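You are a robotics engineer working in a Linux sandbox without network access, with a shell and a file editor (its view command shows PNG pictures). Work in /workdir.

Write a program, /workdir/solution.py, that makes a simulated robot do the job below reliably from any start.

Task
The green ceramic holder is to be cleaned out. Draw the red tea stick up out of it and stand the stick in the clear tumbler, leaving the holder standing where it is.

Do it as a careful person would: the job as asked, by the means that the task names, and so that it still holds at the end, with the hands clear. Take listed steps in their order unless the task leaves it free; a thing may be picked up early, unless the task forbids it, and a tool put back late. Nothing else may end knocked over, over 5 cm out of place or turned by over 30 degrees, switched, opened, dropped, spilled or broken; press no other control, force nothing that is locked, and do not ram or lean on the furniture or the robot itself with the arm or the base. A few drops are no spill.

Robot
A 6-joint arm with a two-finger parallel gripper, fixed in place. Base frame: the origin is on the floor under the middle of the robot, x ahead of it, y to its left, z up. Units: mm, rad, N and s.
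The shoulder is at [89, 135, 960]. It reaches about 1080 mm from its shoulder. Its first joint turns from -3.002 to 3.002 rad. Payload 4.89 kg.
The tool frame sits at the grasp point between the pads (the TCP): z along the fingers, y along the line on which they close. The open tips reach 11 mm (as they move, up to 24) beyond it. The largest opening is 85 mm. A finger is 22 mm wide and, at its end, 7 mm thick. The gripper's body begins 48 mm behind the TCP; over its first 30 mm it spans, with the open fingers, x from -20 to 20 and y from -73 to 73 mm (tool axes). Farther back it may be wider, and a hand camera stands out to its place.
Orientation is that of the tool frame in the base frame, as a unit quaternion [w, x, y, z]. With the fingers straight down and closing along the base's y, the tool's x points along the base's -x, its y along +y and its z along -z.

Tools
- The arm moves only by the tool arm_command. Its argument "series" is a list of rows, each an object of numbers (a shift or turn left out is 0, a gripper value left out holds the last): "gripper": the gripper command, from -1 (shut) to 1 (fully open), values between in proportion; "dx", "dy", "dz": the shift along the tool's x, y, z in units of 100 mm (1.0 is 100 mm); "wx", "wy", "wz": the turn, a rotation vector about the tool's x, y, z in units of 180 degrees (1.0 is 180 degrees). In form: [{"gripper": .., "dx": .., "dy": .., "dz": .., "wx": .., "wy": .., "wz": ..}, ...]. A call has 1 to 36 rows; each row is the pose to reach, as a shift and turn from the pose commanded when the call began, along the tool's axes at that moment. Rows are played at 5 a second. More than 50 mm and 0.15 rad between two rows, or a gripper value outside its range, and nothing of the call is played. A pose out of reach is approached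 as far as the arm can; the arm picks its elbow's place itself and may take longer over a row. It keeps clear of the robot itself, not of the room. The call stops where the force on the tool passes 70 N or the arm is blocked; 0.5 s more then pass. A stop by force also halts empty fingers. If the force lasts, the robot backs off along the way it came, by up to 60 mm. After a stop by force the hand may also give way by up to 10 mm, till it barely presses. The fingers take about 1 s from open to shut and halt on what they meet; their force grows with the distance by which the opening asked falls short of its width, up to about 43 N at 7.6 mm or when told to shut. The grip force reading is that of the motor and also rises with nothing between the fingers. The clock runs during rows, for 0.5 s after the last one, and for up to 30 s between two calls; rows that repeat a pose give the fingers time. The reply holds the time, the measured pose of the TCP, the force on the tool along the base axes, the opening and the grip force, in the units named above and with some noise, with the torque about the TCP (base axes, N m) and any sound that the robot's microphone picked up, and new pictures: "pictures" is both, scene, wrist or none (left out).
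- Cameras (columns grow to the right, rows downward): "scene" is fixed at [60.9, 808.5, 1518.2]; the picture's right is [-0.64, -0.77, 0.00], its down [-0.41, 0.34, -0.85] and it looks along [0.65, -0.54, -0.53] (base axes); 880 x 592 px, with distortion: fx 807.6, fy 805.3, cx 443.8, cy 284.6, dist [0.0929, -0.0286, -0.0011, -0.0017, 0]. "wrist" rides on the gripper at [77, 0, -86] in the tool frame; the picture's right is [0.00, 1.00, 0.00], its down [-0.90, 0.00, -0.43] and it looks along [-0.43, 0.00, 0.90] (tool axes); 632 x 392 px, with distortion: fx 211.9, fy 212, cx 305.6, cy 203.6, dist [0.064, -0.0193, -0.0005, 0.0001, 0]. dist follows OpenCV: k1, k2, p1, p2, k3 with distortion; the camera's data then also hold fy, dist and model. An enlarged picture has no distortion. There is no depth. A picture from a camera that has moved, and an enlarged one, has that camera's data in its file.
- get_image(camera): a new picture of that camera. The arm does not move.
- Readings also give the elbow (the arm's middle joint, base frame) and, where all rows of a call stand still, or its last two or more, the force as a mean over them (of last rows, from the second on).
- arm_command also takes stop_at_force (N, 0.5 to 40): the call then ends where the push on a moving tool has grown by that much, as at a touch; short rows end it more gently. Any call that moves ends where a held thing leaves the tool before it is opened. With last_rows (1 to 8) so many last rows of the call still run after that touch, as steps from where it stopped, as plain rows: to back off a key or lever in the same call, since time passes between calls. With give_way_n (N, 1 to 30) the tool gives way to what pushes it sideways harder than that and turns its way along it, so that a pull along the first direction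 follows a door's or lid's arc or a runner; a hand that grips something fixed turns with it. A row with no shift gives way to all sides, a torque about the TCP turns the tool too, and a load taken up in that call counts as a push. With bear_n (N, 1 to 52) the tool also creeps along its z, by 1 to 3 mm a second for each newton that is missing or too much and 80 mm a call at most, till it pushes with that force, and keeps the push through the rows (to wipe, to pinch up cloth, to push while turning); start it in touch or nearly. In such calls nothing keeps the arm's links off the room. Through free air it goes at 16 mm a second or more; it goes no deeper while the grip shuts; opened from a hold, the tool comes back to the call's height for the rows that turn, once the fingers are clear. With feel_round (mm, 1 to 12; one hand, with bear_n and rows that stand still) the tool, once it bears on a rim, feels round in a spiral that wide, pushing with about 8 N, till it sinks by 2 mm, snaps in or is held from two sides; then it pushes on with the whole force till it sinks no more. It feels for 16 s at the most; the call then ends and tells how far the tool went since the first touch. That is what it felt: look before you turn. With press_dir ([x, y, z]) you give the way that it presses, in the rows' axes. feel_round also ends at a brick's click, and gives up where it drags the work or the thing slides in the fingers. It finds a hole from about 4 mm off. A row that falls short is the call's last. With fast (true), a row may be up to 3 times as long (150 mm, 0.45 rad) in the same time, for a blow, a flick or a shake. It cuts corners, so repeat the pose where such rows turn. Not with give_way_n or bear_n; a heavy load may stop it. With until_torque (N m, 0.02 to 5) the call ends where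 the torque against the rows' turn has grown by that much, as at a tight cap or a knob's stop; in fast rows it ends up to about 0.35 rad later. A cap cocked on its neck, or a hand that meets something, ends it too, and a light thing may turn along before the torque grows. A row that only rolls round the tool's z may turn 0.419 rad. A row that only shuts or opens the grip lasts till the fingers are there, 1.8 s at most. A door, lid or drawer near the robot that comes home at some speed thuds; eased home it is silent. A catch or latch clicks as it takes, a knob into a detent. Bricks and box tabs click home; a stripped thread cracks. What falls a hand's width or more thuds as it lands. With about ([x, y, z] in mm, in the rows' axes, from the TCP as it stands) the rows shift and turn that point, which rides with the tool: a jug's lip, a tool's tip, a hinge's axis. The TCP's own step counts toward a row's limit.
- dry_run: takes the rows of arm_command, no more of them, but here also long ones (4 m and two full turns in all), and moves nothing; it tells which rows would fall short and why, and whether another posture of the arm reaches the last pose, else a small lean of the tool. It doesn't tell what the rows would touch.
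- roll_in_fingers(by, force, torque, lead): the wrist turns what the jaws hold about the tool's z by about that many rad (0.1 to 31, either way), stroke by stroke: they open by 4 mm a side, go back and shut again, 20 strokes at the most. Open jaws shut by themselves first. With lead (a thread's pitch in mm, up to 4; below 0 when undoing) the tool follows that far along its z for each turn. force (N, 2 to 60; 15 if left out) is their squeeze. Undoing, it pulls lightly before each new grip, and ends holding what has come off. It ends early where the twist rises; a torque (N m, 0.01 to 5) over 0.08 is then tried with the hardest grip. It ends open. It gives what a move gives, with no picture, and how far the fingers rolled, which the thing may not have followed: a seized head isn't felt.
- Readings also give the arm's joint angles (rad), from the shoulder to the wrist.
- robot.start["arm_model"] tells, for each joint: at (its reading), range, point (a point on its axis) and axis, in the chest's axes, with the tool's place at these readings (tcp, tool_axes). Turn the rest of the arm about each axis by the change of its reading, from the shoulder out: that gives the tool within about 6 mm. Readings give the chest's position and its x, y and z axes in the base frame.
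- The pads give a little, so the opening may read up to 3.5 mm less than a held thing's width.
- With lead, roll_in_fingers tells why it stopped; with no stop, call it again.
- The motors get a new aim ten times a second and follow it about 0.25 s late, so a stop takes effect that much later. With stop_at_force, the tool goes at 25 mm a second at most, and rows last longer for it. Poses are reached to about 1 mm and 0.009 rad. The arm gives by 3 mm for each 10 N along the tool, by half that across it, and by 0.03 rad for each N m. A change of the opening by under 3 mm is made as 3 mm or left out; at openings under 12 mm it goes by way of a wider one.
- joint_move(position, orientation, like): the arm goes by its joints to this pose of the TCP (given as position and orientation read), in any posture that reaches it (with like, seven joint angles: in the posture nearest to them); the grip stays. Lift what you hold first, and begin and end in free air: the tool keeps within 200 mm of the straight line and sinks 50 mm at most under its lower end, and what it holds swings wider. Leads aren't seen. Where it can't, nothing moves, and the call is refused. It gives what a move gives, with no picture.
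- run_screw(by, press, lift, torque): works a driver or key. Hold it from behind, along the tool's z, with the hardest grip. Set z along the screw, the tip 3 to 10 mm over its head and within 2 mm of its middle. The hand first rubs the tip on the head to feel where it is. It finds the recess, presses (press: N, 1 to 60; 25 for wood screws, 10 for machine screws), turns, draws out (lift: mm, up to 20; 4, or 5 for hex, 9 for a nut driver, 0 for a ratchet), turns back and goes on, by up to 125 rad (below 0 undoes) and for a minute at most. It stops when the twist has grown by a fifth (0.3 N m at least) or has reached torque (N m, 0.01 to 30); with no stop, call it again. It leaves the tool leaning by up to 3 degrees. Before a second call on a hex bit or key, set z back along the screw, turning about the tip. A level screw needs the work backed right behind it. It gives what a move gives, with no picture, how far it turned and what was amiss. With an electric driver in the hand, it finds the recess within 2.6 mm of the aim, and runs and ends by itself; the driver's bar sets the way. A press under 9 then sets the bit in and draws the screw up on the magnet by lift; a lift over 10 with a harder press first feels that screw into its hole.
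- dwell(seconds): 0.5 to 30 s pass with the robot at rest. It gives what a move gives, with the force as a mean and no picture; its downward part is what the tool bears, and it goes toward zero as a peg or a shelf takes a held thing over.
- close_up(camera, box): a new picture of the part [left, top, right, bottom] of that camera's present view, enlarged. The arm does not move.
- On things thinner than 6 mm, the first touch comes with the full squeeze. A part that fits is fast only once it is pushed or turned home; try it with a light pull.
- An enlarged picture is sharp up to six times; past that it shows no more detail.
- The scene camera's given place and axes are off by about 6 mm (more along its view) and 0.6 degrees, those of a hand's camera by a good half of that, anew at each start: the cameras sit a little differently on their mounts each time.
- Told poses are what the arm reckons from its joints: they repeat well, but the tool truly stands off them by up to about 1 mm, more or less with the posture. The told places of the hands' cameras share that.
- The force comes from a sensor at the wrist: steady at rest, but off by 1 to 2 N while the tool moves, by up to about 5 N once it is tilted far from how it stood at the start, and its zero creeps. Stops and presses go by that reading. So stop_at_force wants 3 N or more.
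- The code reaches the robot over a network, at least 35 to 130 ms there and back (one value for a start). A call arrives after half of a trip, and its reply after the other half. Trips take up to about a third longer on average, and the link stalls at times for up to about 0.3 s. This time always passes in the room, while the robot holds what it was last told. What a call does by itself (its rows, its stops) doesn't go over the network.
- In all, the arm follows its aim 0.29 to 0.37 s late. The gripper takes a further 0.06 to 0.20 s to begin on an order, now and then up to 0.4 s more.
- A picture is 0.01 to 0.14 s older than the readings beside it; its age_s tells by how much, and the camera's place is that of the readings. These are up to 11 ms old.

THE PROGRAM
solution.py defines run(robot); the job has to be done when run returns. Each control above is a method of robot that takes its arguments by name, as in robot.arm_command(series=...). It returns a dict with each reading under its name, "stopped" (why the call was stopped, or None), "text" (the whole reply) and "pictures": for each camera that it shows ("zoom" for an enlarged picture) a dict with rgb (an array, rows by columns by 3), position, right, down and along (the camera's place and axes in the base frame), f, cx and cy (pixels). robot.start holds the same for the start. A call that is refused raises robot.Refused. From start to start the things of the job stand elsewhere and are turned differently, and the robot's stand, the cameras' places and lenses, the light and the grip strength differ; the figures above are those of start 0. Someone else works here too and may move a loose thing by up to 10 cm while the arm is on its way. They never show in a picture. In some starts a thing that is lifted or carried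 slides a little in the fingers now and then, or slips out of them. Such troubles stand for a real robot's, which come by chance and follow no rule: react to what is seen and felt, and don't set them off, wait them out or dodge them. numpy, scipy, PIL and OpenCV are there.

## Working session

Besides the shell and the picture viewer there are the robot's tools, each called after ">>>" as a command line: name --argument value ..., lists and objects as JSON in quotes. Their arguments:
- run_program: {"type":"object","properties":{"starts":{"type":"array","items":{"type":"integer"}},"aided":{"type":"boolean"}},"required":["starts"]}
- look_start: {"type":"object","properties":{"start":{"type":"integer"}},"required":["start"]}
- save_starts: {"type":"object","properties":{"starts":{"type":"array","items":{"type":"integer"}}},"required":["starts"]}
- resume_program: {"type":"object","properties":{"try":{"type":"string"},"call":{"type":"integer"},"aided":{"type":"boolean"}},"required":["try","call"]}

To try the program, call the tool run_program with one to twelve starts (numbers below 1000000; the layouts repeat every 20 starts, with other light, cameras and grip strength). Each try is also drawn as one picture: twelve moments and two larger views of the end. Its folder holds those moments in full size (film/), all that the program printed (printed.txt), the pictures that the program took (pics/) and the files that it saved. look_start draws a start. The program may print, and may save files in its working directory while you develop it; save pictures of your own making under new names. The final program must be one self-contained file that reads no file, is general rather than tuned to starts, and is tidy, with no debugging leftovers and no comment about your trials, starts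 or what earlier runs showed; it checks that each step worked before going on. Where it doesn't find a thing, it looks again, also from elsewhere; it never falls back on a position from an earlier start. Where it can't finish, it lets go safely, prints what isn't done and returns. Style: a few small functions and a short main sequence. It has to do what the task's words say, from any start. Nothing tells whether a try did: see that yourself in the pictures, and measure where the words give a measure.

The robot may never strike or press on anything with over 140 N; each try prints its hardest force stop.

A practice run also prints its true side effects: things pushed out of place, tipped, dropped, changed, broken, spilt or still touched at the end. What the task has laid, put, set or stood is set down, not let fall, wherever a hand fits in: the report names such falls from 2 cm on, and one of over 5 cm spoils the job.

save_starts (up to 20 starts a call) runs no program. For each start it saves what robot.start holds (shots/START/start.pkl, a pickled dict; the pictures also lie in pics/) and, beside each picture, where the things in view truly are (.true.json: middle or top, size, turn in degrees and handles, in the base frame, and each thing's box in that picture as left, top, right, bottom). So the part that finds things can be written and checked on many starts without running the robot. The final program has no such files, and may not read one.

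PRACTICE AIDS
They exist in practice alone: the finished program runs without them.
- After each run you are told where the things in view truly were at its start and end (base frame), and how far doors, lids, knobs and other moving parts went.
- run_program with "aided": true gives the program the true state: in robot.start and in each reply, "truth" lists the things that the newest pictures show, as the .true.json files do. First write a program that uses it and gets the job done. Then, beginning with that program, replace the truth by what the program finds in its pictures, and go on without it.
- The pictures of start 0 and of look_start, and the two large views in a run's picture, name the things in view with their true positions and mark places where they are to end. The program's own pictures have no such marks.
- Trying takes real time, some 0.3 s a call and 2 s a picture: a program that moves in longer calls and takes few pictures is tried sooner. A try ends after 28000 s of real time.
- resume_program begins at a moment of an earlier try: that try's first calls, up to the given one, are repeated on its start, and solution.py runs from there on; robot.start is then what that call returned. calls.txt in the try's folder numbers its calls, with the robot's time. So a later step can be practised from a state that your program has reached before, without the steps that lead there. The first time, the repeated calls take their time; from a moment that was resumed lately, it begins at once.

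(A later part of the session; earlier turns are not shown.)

>>> run_program --starts '[5012,7313,9114,12415,23016,34517,45618,56719,67820,78921,89022,90123]' --aided false

```text
start 5012: the program ran to its end; ended at 51 s after 46 calls; force stops 0; side effects: none; picture: runs/018_start5012/film.png
truly, at the start (base frame, mm): tea stick middle [285.0, 527.0, 946.0], turned 42.0 degrees; tumbler middle [755.0, 626.0, 924.0], turned 64.0 degrees; tea stick holder middle [274.0, 518.0, 915.0], turned 42.0 degrees; kettle switch middle [-12.0, 733.0, 918.0], turned to 0.0 degrees (shut 0.0, open 14.0); kettle lid middle [-64.0, 831.0, 1095.0], turned to -0.0 degrees (shut 0.0, open 82.0); kettle middle [-36.0, 830.0, 994.0], turned 0.0 degrees; mug middle [195.0, 770.0, 928.0], turned -75.0 degrees
truly, at the end (base frame, mm): tea stick middle [754.0, 625.0, 954.0], turned 4.0 degrees; tumbler middle [755.0, 626.0, 924.0], turned 64.0 degrees; tea stick holder middle [274.0, 518.0, 915.0], turned 42.0 degrees; mug middle [325.0, 770.0, 928.0], turned -110.0 degrees
truly, parts that move: kettle switch turns from 0 (shut) to 14 (open) degrees: 0 at the start, 0 to 0 on the way, 0 at the end; kettle lid turns from 0 (shut) to 82 (open) degrees: -0 at the start, -0 to -0 on the way, -0 at the end; spray bottle trigger turns from 0 (shut) to 20 (open) degrees: -0 at the start, -0 to -0 on the way, -0 at the end
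The stick stands in the tumbler.

start 7313: the program ran to its end; ended at 50 s after 46 calls; force stops 0; side effects: none; picture: runs/018_start7313/film.png
truly, at the start (base frame, mm): tea stick middle [339.0, 547.0, 946.0], turned 55.0 degrees; tumbler middle [731.0, 778.0, 924.0], turned 173.0 degrees; tea stick holder middle [331.0, 536.0, 915.0], turned 55.0 degrees
truly, at the end (base frame, mm): tea stick middle [731.0, 782.0, 954.0], turned 34.0 degrees; tumbler middle [731.0, 778.0, 924.0], turned 173.0 degrees; tea stick holder middle [331.0, 536.0, 915.0], turned 55.0 degrees; mug middle [225.0, 770.0, 928.0], turned -110.0 degrees
The stick stands in the tumbler.

start 9114: the program ran to its end; ended at 51 s after 46 calls; force stops 0; side effects: none; picture: runs/018_start9114/film.png
truly, at the start (base frame, mm): tea stick middle [530.0, 648.0, 946.0], turned -119.0 degrees; tumbler middle [680.0, 515.0, 924.0], turned -40.0 degrees; tea stick holder middle [537.0, 660.0, 915.0], turned -119.0 degrees
truly, at the end (base frame, mm): tea stick middle [684.0, 515.0, 954.0], turned -132.0 degrees; tumbler middle [680.0, 515.0, 924.0], turned -40.0 degrees; tea stick holder middle [537.0, 660.0, 915.0], turned -119.0 degrees; mug middle [325.0, 770.0, 928.0], turned -110.0 degrees; mug middle [195.0, 770.0, 928.0], turned -75.0 degrees; teaspoon middle [260.0, 853.0, 891.0], turned 0.0 degrees; night light middle [740.0, 817.0, 901.0], turned 96.0 degrees; coaster middle [485.0, 910.0, 883.0], turned -75.0 degrees
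truly, parts that move: top drawer slides from 0 (shut) to 370 (open) mm: 0 at the start, 0 to 0 on the way, 0 at the end
The stick stands in the tumbler.

start 12415: the program ran to its end; ended at 48 s after 46 calls; force stops 0; side effects: none; picture: runs/018_start12415/film.png
truly, at the start (base frame, mm): tea stick middle [661.0, 571.0, 946.0], turned 99.0 degrees; tumbler middle [627.0, 454.0, 924.0], turned -160.0 degrees; tea stick holder middle [663.0, 557.0, 915.0], turned 99.0 degrees; kettle lid middle [-64.0, 731.0, 1095.0], turned to -0.0 degrees (shut 0.0, open 82.0); kettle switch middle [-12.0, 633.0, 918.0], turned to 0.0 degrees (shut 0.0, open 14.0); mug middle [195.0, 670.0, 928.0], turned -75.0 degrees; kettle middle [-36.0, 730.0, 994.0], turned 0.0 degrees; mug middle [325.0, 670.0, 928.0], turned -110.0 degrees
truly, at the end (base frame, mm): tea stick middle [627.0, 451.0, 954.0], turned 94.0 degrees; tumbler middle [627.0, 454.0, 924.0], turned -160.0 degrees; tea stick holder middle [663.0, 557.0, 915.0], turned 99.0 degrees; night light middle [740.0, 717.0, 901.0], turned 96.0 degrees; mug middle [325.0, 670.0, 928.0], turned -110.0 degrees; sponge middle [610.0, 810.0, 895.0]; coaster middle [485.0, 810.0, 883.0], turned -75.0 degrees
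truly, parts that move: kettle lid turns from 0 (shut) to 82 (open) degrees: -0 at the start, -0 to -0 on the way, -0 at the end; kettle switch turns from 0 (shut) to 14 (open) degrees: 0 at the start, 0 to 0 on the way, 0 at the end
The stick stands in the tumbler.

start 23016: the program ran to its end; ended at 46 s after 46 calls; force stops 0; side effects: none; picture: runs/018_start23016/film.png
truly, at the start (base frame, mm): tea stick middle [651.0, 425.0, 946.0], turned -71.0 degrees; tumbler middle [699.0, 533.0, 924.0], turned 94.0 degrees; tea stick holder middle [646.0, 438.0, 915.0], turned -71.0 degrees; mug middle [325.0, 770.0, 928.0], turned -110.0 degrees; mug middle [195.0, 770.0, 928.0], turned -75.0 degrees
truly, at the end (base frame, mm): tea stick middle [698.0, 533.0, 954.0], turned -65.0 degrees; tumbler middle [699.0, 533.0, 924.0], turned 94.0 degrees; tea stick holder middle [646.0, 438.0, 915.0], turned -71.0 degrees
truly, parts that move: top drawer slides from 0 (shut) to 370 (open) mm: 0 at the start, 0 to 0 on the way, 0 at the end
The stick stands in the tumbler.

start 34517: the program ran to its end; ended at 50 s after 46 calls; force stops 0; side effects: none; picture: runs/018_start34517/film.png
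truly, at the start (base frame, mm): tea stick middle [556.0, 659.0, 946.0], turned -87.0 degrees; tumbler middle [779.0, 598.0, 924.0], turned -134.0 degrees; tea stick holder middle [555.0, 673.0, 915.0], turned -87.0 degrees; mug middle [225.0, 720.0, 928.0], turned -110.0 degrees
truly, at the end (base frame, mm): tea stick middle [783.0, 598.0, 954.0], turned -101.0 degrees; tumbler middle [779.0, 598.0, 924.0], turned -134.0 degrees; tea stick holder middle [555.0, 673.0, 915.0], turned -87.0 degrees; night light middle [640.0, 767.0, 901.0], turned 96.0 degrees; mug middle [225.0, 720.0, 928.0], turned -110.0 degrees; sponge middle [510.0, 860.0, 895.0]; top drawer middle [516.0, 544.0, 702.0], slid to 0.0 (shut 0.0, open 370.0); coaster middle [385.0, 860.0, 883.0], turned -75.0 degrees
truly, parts that move: top drawer slides from 0 (shut) to 370 (open) mm: 0 at the start, 0 to 0 on the way, 0 at the end; spray bottle trigger turns from 0 (shut) to 20 (open) degrees: -0 at the start, -0 to -0 on the way, -0 at the end
The stick stands in the tumbler.

start 45618: the program ran to its end; ended at 49 s after 46 calls; force stops 0; side effects: none; picture: runs/018_start45618/film.png
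truly, at the start (base frame, mm): tea stick middle [554.0, 695.0, 946.0], turned 120.0 degrees; tumbler middle [474.0, 434.0, 924.0], turned 147.0 degrees; tea stick holder middle [561.0, 683.0, 915.0], turned 120.0 degrees
truly, at the end (base frame, mm): tea stick middle [474.0, 436.0, 954.0], turned 120.0 degrees; tumbler middle [474.0, 434.0, 924.0], turned 147.0 degrees; tea stick holder middle [561.0, 683.0, 915.0], turned 120.0 degrees; mug middle [275.0, 770.0, 928.0], turned -110.0 degrees; night light middle [690.0, 817.0, 901.0], turned 96.0 degrees; top drawer middle [566.0, 594.0, 702.0], slid to 0.0 (shut 0.0, open 370.0); sponge middle [560.0, 910.0, 895.0]; coaster middle [435.0, 910.0, 883.0], turned -75.0 degrees
truly, parts that move: top drawer slides from 0 (shut) to 370 (open) mm: 0 at the start, 0 to 0 on the way, 0 at the end
The stick stands in the tumbler.

start 56719: the program ran to its end; ended at 46 s after 50 calls; force stops 0; side effects: none; picture: runs/018_start56719/film.png
truly, at the start (base frame, mm): tea stick middle [321.0, 481.0, 946.0], turned 11.0 degrees; tumbler middle [572.0, 580.0, 924.0], turned -148.0 degrees; tea stick holder middle [307.0, 478.0, 915.0], turned 11.0 degrees; kettle lid middle [-65.0, 731.0, 1095.0], turned to -0.0 degrees (shut 0.0, open 82.0); kettle switch middle [-13.0, 633.0, 918.0], turned to 0.0 degrees (shut 0.0, open 14.0)
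truly, at the end (base frame, mm): tea stick middle [570.0, 582.0, 954.0], turned -19.0 degrees; tumbler middle [572.0, 580.0, 924.0], turned -148.0 degrees; tea stick holder middle [307.0, 478.0, 915.0], turned 11.0 degrees; mug middle [325.0, 670.0, 928.0], turned -110.0 degrees; mug middle [195.0, 670.0, 928.0], turned -75.0 degrees
truly, parts that move: kettle lid turns from 0 (shut) to 82 (open) degrees: -0 at the start, -0 to -0 on the way, -0 at the end; kettle switch turns from 0 (shut) to 14 (open) degrees: 0 at the start, 0 to 0 on the way, 0 at the end
The stick stands in the tumbler.

start 67820: the program ran to its end; ended at 46 s after 46 calls; force stops 0; side effects: none; picture: runs/018_start67820/film.png
truly, at the start (base frame, mm): tea stick middle [627.0, 413.0, 946.0], turned 158.0 degrees; tumbler middle [684.0, 618.0, 924.0], turned -62.0 degrees; tea stick holder middle [640.0, 408.0, 915.0], turned 158.0 degrees
truly, at the end (base frame, mm): tea stick middle [686.0, 618.0, 954.0], turned 167.0 degrees; tumbler middle [684.0, 618.0, 924.0], turned -62.0 degrees; tea stick holder middle [640.0, 408.0, 915.0], turned 158.0 degrees
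truly, parts that move: top drawer slides from 0 (shut) to 370 (open) mm: 0 at the start, 0 to 0 on the way, 0 at the end
The stick stands in the tumbler.

start 78921: the program ran to its end; ended at 49 s after 46 calls; force stops 0; side effects: none; picture: runs/018_start78921/film.png
truly, at the start (base frame, mm): tea stick middle [482.0, 710.0, 946.0], turned -68.0 degrees; tumbler middle [848.0, 616.0, 924.0], turned -24.0 degrees; tea stick holder middle [477.0, 723.0, 915.0], turned -68.0 degrees
truly, at the end (base frame, mm): tea stick middle [847.0, 621.0, 954.0], turned -89.0 degrees; tumbler middle [848.0, 616.0, 924.0], turned -24.0 degrees; tea stick holder middle [477.0, 723.0, 915.0], turned -68.0 degrees; mug middle [325.0, 720.0, 928.0], turned -110.0 degrees; mug middle [195.0, 720.0, 928.0], turned -75.0 degrees; teaspoon middle [260.0, 803.0, 891.0], turned 0.0 degrees; coaster middle [485.0, 860.0, 883.0], turned -75.0 degrees; tea tray middle [260.0, 815.0, 889.0], turned -90.0 degrees; teaspoon middle [260.0, 835.0, 891.0], turned 0.0 degrees; sponge middle [610.0, 860.0, 895.0]; sugar dish middle [325.0, 915.0, 906.0], turned -90.0 degrees; night light middle [740.0, 767.0, 901.0], turned 96.0 degrees; spray bottle trigger middle [590.0, 993.0, 1105.0], turned to -0.0 degrees (shut 0.0, open 20.0); coaster middle [485.0, 975.0, 883.0], turned -90.0 degrees
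truly, parts that move: spray bottle trigger turns from 0 (shut) to 20 (open) degrees: -0 at the start, -0 to -0 on the way, -0 at the end; top drawer slides from 0 (shut) to 370 (open) mm: 0 at the start, 0 to 0 on the way, 0 at the end
The stick stands in the tumbler.

start 89022: the program ran to its end; ended at 50 s after 47 calls; force stops 0; side effects: none; picture: runs/018_start89022/film.png
truly, at the start (base frame, mm): tea stick middle [630.0, 191.0, 946.0], turned -16.0 degrees; tumbler middle [1117.0, -28.0, 924.0], turned 78.0 degrees; tea stick holder middle [617.0, 195.0, 915.0], turned -16.0 degrees
truly, at the end (base frame, mm): tea stick middle [1120.0, -30.0, 954.0], turned -44.0 degrees; tumbler middle [1117.0, -28.0, 924.0], turned 78.0 degrees; tea stick holder middle [617.0, 195.0, 915.0], turned -16.0 degrees; mug middle [739.0, 350.0, 928.0], turned -155.0 degrees; mug middle [647.0, 442.0, 928.0], turned -120.0 degrees
truly, parts that move: kettle switch turns from 0 (shut) to 14 (open) degrees: 0 at the start, 0 to 0 on the way, 0 at the end; spray bottle trigger turns from 0 (shut) to 20 (open) degrees: -0 at the start, -0 to -0 on the way, -0 at the end
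The stick stands in the tumbler.

start 90123: the program ran to its end; ended at 48 s after 46 calls; force stops 0; side effects: none; picture: runs/018_start90123/film.png
truly, at the start (base frame, mm): tea stick middle [673.0, 493.0, 946.0], turned 5.0 degrees; tumbler middle [541.0, 441.0, 924.0], turned -44.0 degrees; tea stick holder middle [659.0, 492.0, 915.0], turned 5.0 degrees
truly, at the end (base frame, mm): tea stick middle [541.0, 438.0, 954.0], turned 14.0 degrees; tumbler middle [541.0, 441.0, 924.0], turned -44.0 degrees; tea stick holder middle [659.0, 492.0, 915.0], turned 5.0 degrees
truly, parts that move: top drawer slides from 0 (shut) to 370 (open) mm: 0 at the start, 0 to 0 on the way, 0 at the end
The stick stands in the tumbler.
```

>>> run_program --starts '[101224,212325,323426,434527,545628,656729,767830,878931,989042,190153,291269,392361]' --aided false

```text
start 101224: the program ran to its end; ended at 47 s after 46 calls; force stops 0; side effects: none; picture: runs/019_start101224/film.png
truly, at the start (base frame, mm): tea stick middle [274.0, 433.0, 946.0], turned -20.0 degrees; tumbler middle [689.0, 507.0, 924.0], turned 175.0 degrees; tea stick holder middle [261.0, 438.0, 915.0], turned -20.0 degrees
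truly, at the end (base frame, mm): tea stick middle [690.0, 507.0, 954.0], turned -72.0 degrees; tumbler middle [689.0, 507.0, 924.0], turned 175.0 degrees; tea stick holder middle [261.0, 438.0, 915.0], turned -20.0 degrees; mug middle [225.0, 670.0, 928.0], turned -110.0 degrees
truly, parts that move: top drawer slides from 0 (shut) to 370 (open) mm: 0 at the start, 0 to 0 on the way, 0 at the end; kettle switch turns from 0 (shut) to 14 (open) degrees: 0 at the start, 0 to 0 on the way, 0 at the end
The stick stands in the tumbler.

start 212325: the program ran to its end; ended at 49 s after 46 calls; force stops 0; side effects: none; picture: runs/019_start212325/film.png
truly, at the start (base frame, mm): tea stick middle [476.0, 424.0, 946.0], turned -152.0 degrees; tumbler middle [690.0, 444.0, 924.0], turned 161.0 degrees; tea stick holder middle [488.0, 430.0, 915.0], turned -152.0 degrees
truly, at the end (base frame, mm): tea stick middle [691.0, 446.0, 954.0], turned -172.0 degrees; tumbler middle [690.0, 444.0, 924.0], turned 161.0 degrees; tea stick holder middle [488.0, 430.0, 915.0], turned -152.0 degrees
truly, parts that move: top drawer slides from 0 (shut) to 370 (open) mm: 0 at the start, 0 to 0 on the way, 0 at the end
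The stick stands in the tumbler.

start 323426: the program ran to its end; ended at 48 s after 46 calls; force stops 0; side effects: none; picture: runs/019_start323426/film.png
truly, at the start (base frame, mm): tea stick middle [333.0, 529.0, 946.0], turned 24.0 degrees; tumbler middle [514.0, 380.0, 924.0], turned -36.0 degrees; tea stick holder middle [320.0, 523.0, 915.0], turned 24.0 degrees
truly, at the end (base frame, mm): tea stick middle [515.0, 383.0, 954.0], turned 1.0 degrees; tumbler middle [514.0, 380.0, 924.0], turned -36.0 degrees; tea stick holder middle [320.0, 523.0, 915.0], turned 24.0 degrees; mug middle [275.0, 720.0, 928.0], turned -110.0 degrees; mug middle [145.0, 720.0, 928.0], turned -75.0 degrees
truly, parts that move: kettle switch turns from 0 (shut) to 14 (open) degrees: 0 at the start, 0 to 0 on the way, 0 at the end; top drawer slides from 0 (shut) to 370 (open) mm: 0 at the start, 0 to 0 on the way, 0 at the end
The stick stands in the tumbler.

start 434527: the program ran to its end; ended at 47 s after 46 calls; force stops 0; side effects: none; picture: runs/019_start434527/film.png
truly, at the start (base frame, mm): tea stick middle [552.0, 634.0, 946.0], turned -169.0 degrees; tumbler middle [727.0, 376.0, 924.0], turned 69.0 degrees; tea stick holder middle [566.0, 637.0, 915.0], turned -169.0 degrees
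truly, at the end (base frame, mm): tea stick middle [732.0, 376.0, 954.0], turned 170.0 degrees; tumbler middle [727.0, 376.0, 924.0], turned 69.0 degrees; tea stick holder middle [566.0, 637.0, 915.0], turned -169.0 degrees; mug middle [275.0, 720.0, 928.0], turned -110.0 degrees; night light middle [690.0, 767.0, 901.0], turned 96.0 degrees; sponge middle [560.0, 860.0, 895.0]; coaster middle [435.0, 860.0, 883.0], turned -75.0 degrees
truly, parts that move: top drawer slides from 0 (shut) to 370 (open) mm: 0 at the start, 0 to 0 on the way, 0 at the end
The stick stands in the tumbler.

start 545628: the program ran to its end; ended at 48 s after 46 calls; force stops 0; side effects: none; picture: runs/019_start545628/film.png
truly, at the start (base frame, mm): tea stick middle [536.0, 519.0, 946.0], turned 126.0 degrees; tumbler middle [650.0, 682.0, 924.0], turned 0.0 degrees; tea stick holder middle [544.0, 508.0, 915.0], turned 126.0 degrees; mug middle [195.0, 720.0, 928.0], turned -75.0 degrees; kettle switch middle [-12.0, 683.0, 918.0], turned to 0.0 degrees (shut 0.0, open 14.0); kettle lid middle [-64.0, 781.0, 1095.0], turned to -0.0 degrees (shut 0.0, open 82.0); mug middle [325.0, 720.0, 928.0], turned -110.0 degrees
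truly, at the end (base frame, mm): tea stick middle [647.0, 682.0, 954.0], turned 128.0 degrees; tumbler middle [650.0, 682.0, 924.0], turned 0.0 degrees; tea stick holder middle [544.0, 508.0, 915.0], turned 126.0 degrees; mug middle [325.0, 720.0, 928.0], turned -110.0 degrees
truly, parts that move: kettle switch turns from 0 (shut) to 14 (open) degrees: 0 at the start, 0 to 0 on the way, 0 at the end; kettle lid turns from 0 (shut) to 82 (open) degrees: -0 at the start, -0 to -0 on the way, -0 at the end; spray bottle trigger turns from 0 (shut) to 20 (open) degrees: -0 at the start, -0 to -0 on the way, -0 at the end
The stick stands in the tumbler.

start 656729: the program ran to its end; ended at 47 s after 52 calls; force stops 0; side effects: none; picture: runs/019_start656729/film.png
truly, at the start (base frame, mm): tea stick middle [157.0, 442.0, 946.0], turned 157.0 degrees; tumbler middle [608.0, 667.0, 924.0], turned 8.0 degrees; tea stick holder middle [170.0, 437.0, 915.0], turned 157.0 degrees
truly, at the end (base frame, mm): tea stick middle [608.0, 667.0, 954.0], turned 83.0 degrees; tumbler middle [608.0, 667.0, 924.0], turned 8.0 degrees; tea stick holder middle [170.0, 437.0, 915.0], turned 157.0 degrees
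truly, parts that move: top drawer slides from 0 (shut) to 370 (open) mm: 0 at the start, 0 to 0 on the way, 0 at the end; spray bottle trigger turns from 0 (shut) to 20 (open) degrees: -0 at the start, -0 to -0 on the way, -0 at the end
The stick stands in the tumbler.

start 767830: the program ran to its end; ended at 47 s after 46 calls; force stops 0; side effects: none; picture: runs/019_start767830/film.png
truly, at the start (base frame, mm): tea stick middle [589.0, 414.0, 946.0], turned -119.0 degrees; tumbler middle [702.0, 645.0, 924.0], turned -21.0 degrees; tea stick holder middle [596.0, 426.0, 915.0], turned -119.0 degrees
truly, at the end (base frame, mm): tea stick middle [701.0, 650.0, 954.0], turned -111.0 degrees; tumbler middle [702.0, 645.0, 924.0], turned -21.0 degrees; tea stick holder middle [596.0, 426.0, 915.0], turned -119.0 degrees
truly, parts that move: top drawer slides from 0 (shut) to 370 (open) mm: 0 at the start, 0 to 0 on the way, 0 at the end
The stick stands in the tumbler.

start 878931: the program ran to its end; ended at 50 s after 46 calls; force stops 0; side effects: none; picture: runs/019_start878931/film.png
truly, at the start (base frame, mm): tea stick middle [596.0, 436.0, 946.0], turned -5.0 degrees; tumbler middle [688.0, 440.0, 924.0], turned -89.0 degrees; tea stick holder middle [582.0, 437.0, 915.0], turned -5.0 degrees; mug middle [145.0, 770.0, 928.0], turned -75.0 degrees; mug middle [275.0, 770.0, 928.0], turned -110.0 degrees; kettle switch middle [-63.0, 733.0, 918.0], turned to 0.0 degrees (shut 0.0, open 14.0)
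truly, at the end (base frame, mm): tea stick middle [686.0, 441.0, 954.0], turned -8.0 degrees; tumbler middle [688.0, 440.0, 924.0], turned -88.0 degrees; tea stick holder middle [582.0, 437.0, 915.0], turned -5.0 degrees
truly, parts that move: kettle switch turns from 0 (shut) to 14 (open) degrees: 0 at the start, 0 to 0 on the way, 0 at the end; top drawer slides from 0 (shut) to 370 (open) mm: 0 at the start, 0 to 0 on the way, 0 at the end
The stick stands in the tumbler.

start 989042: the program ran to its end; ended at 54 s after 47 calls; force stops 0; side effects: none; picture: runs/019_start989042/film.png
truly, at the start (base frame, mm): tea stick middle [630.0, 191.0, 946.0], turned -16.0 degrees; tumbler middle [1117.0, -28.0, 924.0], turned 78.0 degrees; tea stick holder middle [617.0, 195.0, 915.0], turned -16.0 degrees
truly, at the end (base frame, mm): tea stick middle [1122.0, -27.0, 954.0], turned -44.0 degrees; tumbler middle [1117.0, -28.0, 924.0], turned 78.0 degrees; tea stick holder middle [617.0, 195.0, 915.0], turned -16.0 degrees; mug middle [739.0, 350.0, 928.0], turned -155.0 degrees; mug middle [647.0, 442.0, 928.0], turned -120.0 degrees
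truly, parts that move: kettle switch turns from 0 (shut) to 14 (open) degrees: 0 at the start, 0 to 0 on the way, 0 at the end
The stick stands in the tumbler.

start 190153: the program ran to its end; ended at 50 s after 46 calls; force stops 0; side effects: none; picture: runs/019_start190153/film.png
truly, at the start (base frame, mm): tea stick middle [339.0, 547.0, 946.0], turned 55.0 degrees; tumbler middle [731.0, 778.0, 924.0], turned 173.0 degrees; tea stick holder middle [331.0, 536.0, 915.0], turned 55.0 degrees
truly, at the end (base frame, mm): tea stick middle [732.0, 780.0, 954.0], turned 35.0 degrees; tumbler middle [731.0, 778.0, 924.0], turned 173.0 degrees; tea stick holder middle [331.0, 536.0, 915.0], turned 55.0 degrees; mug middle [225.0, 770.0, 928.0], turned -110.0 degrees
truly, parts that move: top drawer slides from 0 (shut) to 370 (open) mm: 0 at the start, 0 to 0 on the way, 0 at the end; spray bottle trigger turns from 0 (shut) to 20 (open) degrees: -0 at the start, -0 to -0 on the way, -0 at the end
The stick stands in the tumbler.

start 291269: the program ran to its end; ended at 51 s after 52 calls; force stops 0; side effects: none; picture: runs/019_start291269/film.png
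truly, at the start (base frame, mm): tea stick middle [157.0, 442.0, 946.0], turned 157.0 degrees; tumbler middle [608.0, 667.0, 924.0], turned 8.0 degrees; tea stick holder middle [170.0, 437.0, 915.0], turned 157.0 degrees
truly, at the end (base frame, mm): tea stick middle [610.0, 670.0, 954.0], turned 71.0 degrees; tumbler middle [608.0, 667.0, 924.0], turned 8.0 degrees; tea stick holder middle [170.0, 437.0, 915.0], turned 157.0 degrees
truly, parts that move: kettle switch turns from 0 (shut) to 14 (open) degrees: 0 at the start, 0 to 0 on the way, 0 at the end
The stick stands in the tumbler.

start 392361: the program ran to its end; ended at 50 s after 46 calls; force stops 0; side effects: none; picture: runs/019_start392361/film.png
truly, at the start (base frame, mm): tea stick middle [482.0, 710.0, 946.0], turned -68.0 degrees; tumbler middle [848.0, 616.0, 924.0], turned -24.0 degrees; tea stick holder middle [477.0, 723.0, 915.0], turned -68.0 degrees
truly, at the end (base frame, mm): tea stick middle [848.0, 616.0, 954.0], turned -86.0 degrees; tumbler middle [848.0, 616.0, 924.0], turned -23.0 degrees; tea stick holder middle [477.0, 723.0, 915.0], turned -68.0 degrees; mug middle [325.0, 720.0, 928.0], turned -110.0 degrees; mug middle [195.0, 720.0, 928.0], turned -75.0 degrees; teaspoon middle [260.0, 803.0, 891.0], turned 0.0 degrees; coaster middle [485.0, 860.0, 883.0], turned -75.0 degrees; tea tray middle [260.0, 815.0, 889.0], turned -90.0 degrees; teaspoon middle [260.0, 835.0, 891.0], turned 0.0 degrees; sponge middle [610.0, 860.0, 895.0]; sugar dish middle [325.0, 915.0, 906.0], turned -90.0 degrees; night light middle [740.0, 767.0, 901.0], turned 96.0 degrees; spray bottle trigger middle [590.0, 993.0, 1105.0], turned to -0.0 degrees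 (shut 0.0, open 20.0); coaster middle [485.0, 975.0, 883.0], turned -90.0 degrees
truly, parts that move: spray bottle trigger turns from 0 (shut) to 20 (open) degrees: -0 at the start, -0 to -0 on the way, -0 at the end; top drawer slides from 0 (shut) to 370 (open) mm: 0 at the start, 0 to 0 on the way, 0 at the end
The stick stands in the tumbler.
```

```bash
cd /workdir; python - <<'EOF'
import glob
from PIL import Image, ImageDraw
fs=sorted(glob.glob('runs/019_*/film.png'))
W,H=620,400
out=Image.new('RGB',(W*3,H*4))
for i,f in enumerate(fs):
    im=Image.open(f).convert('RGB').crop((10,600,630,1000)); ImageDraw.Draw(im).text((16,4),f.split('/')[1],fill='white')
    out.paste(im,(W*(i%3),H*(i//3)))
out.save('dev/final_ends.png')
EOF
cat runs/01[89]_*/printed.txt | sort | uniq -c; md5sum solution.py
```

```text
     24 The stick stands in the tumbler.
8443b18b19cdd0805dc4e792a8a84262  solution.py
```

View /workdir/dev/final_ends.png

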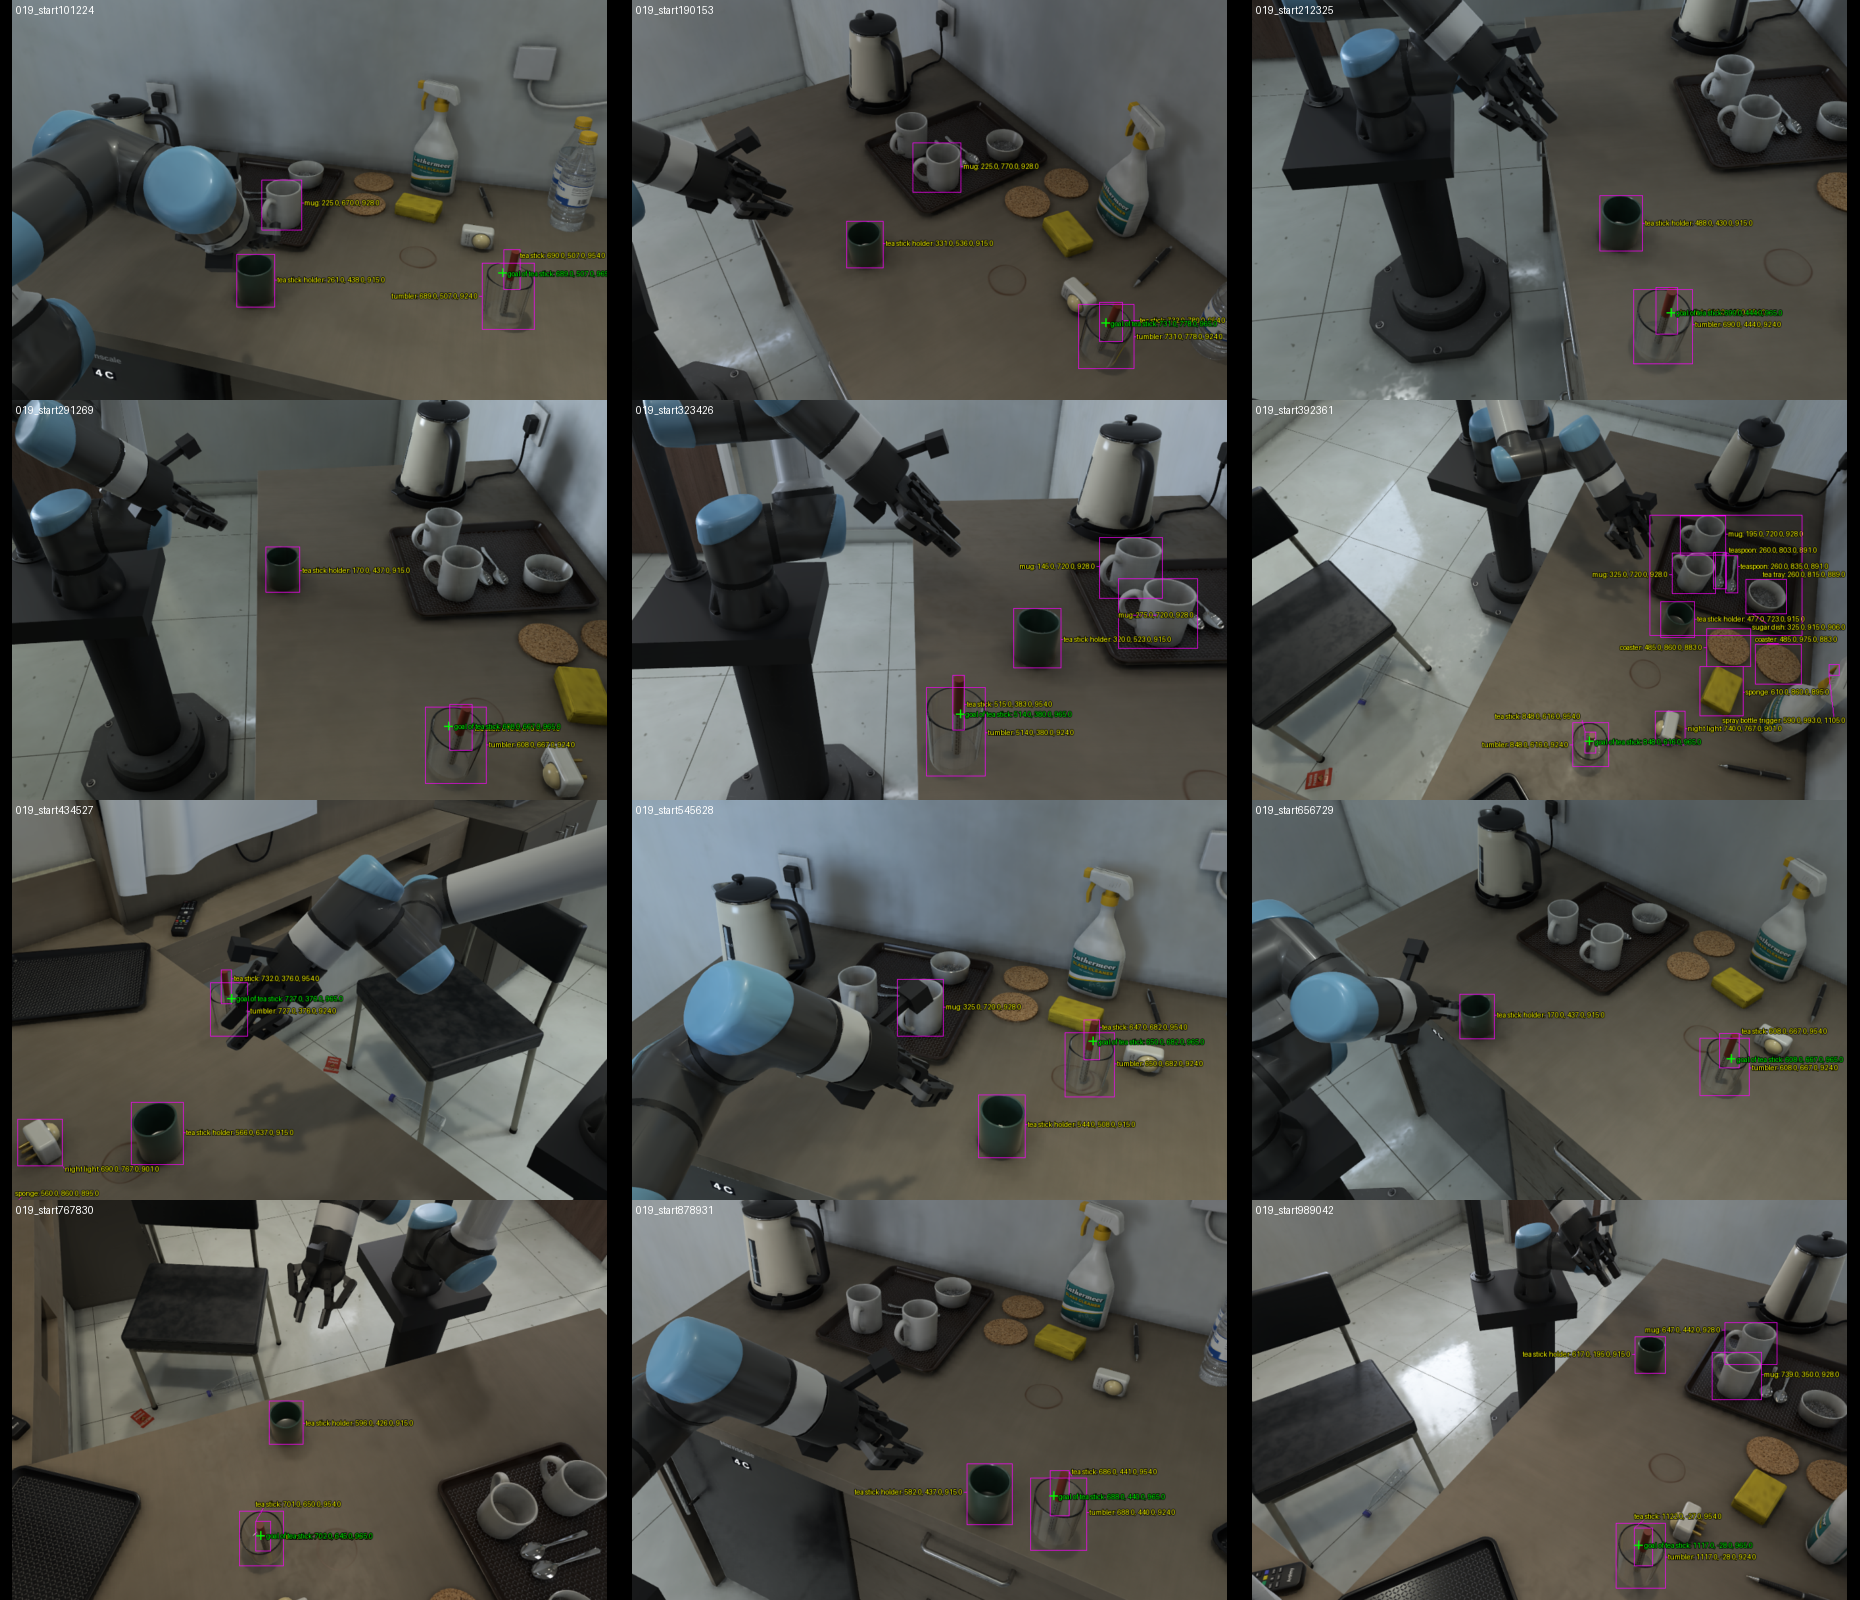

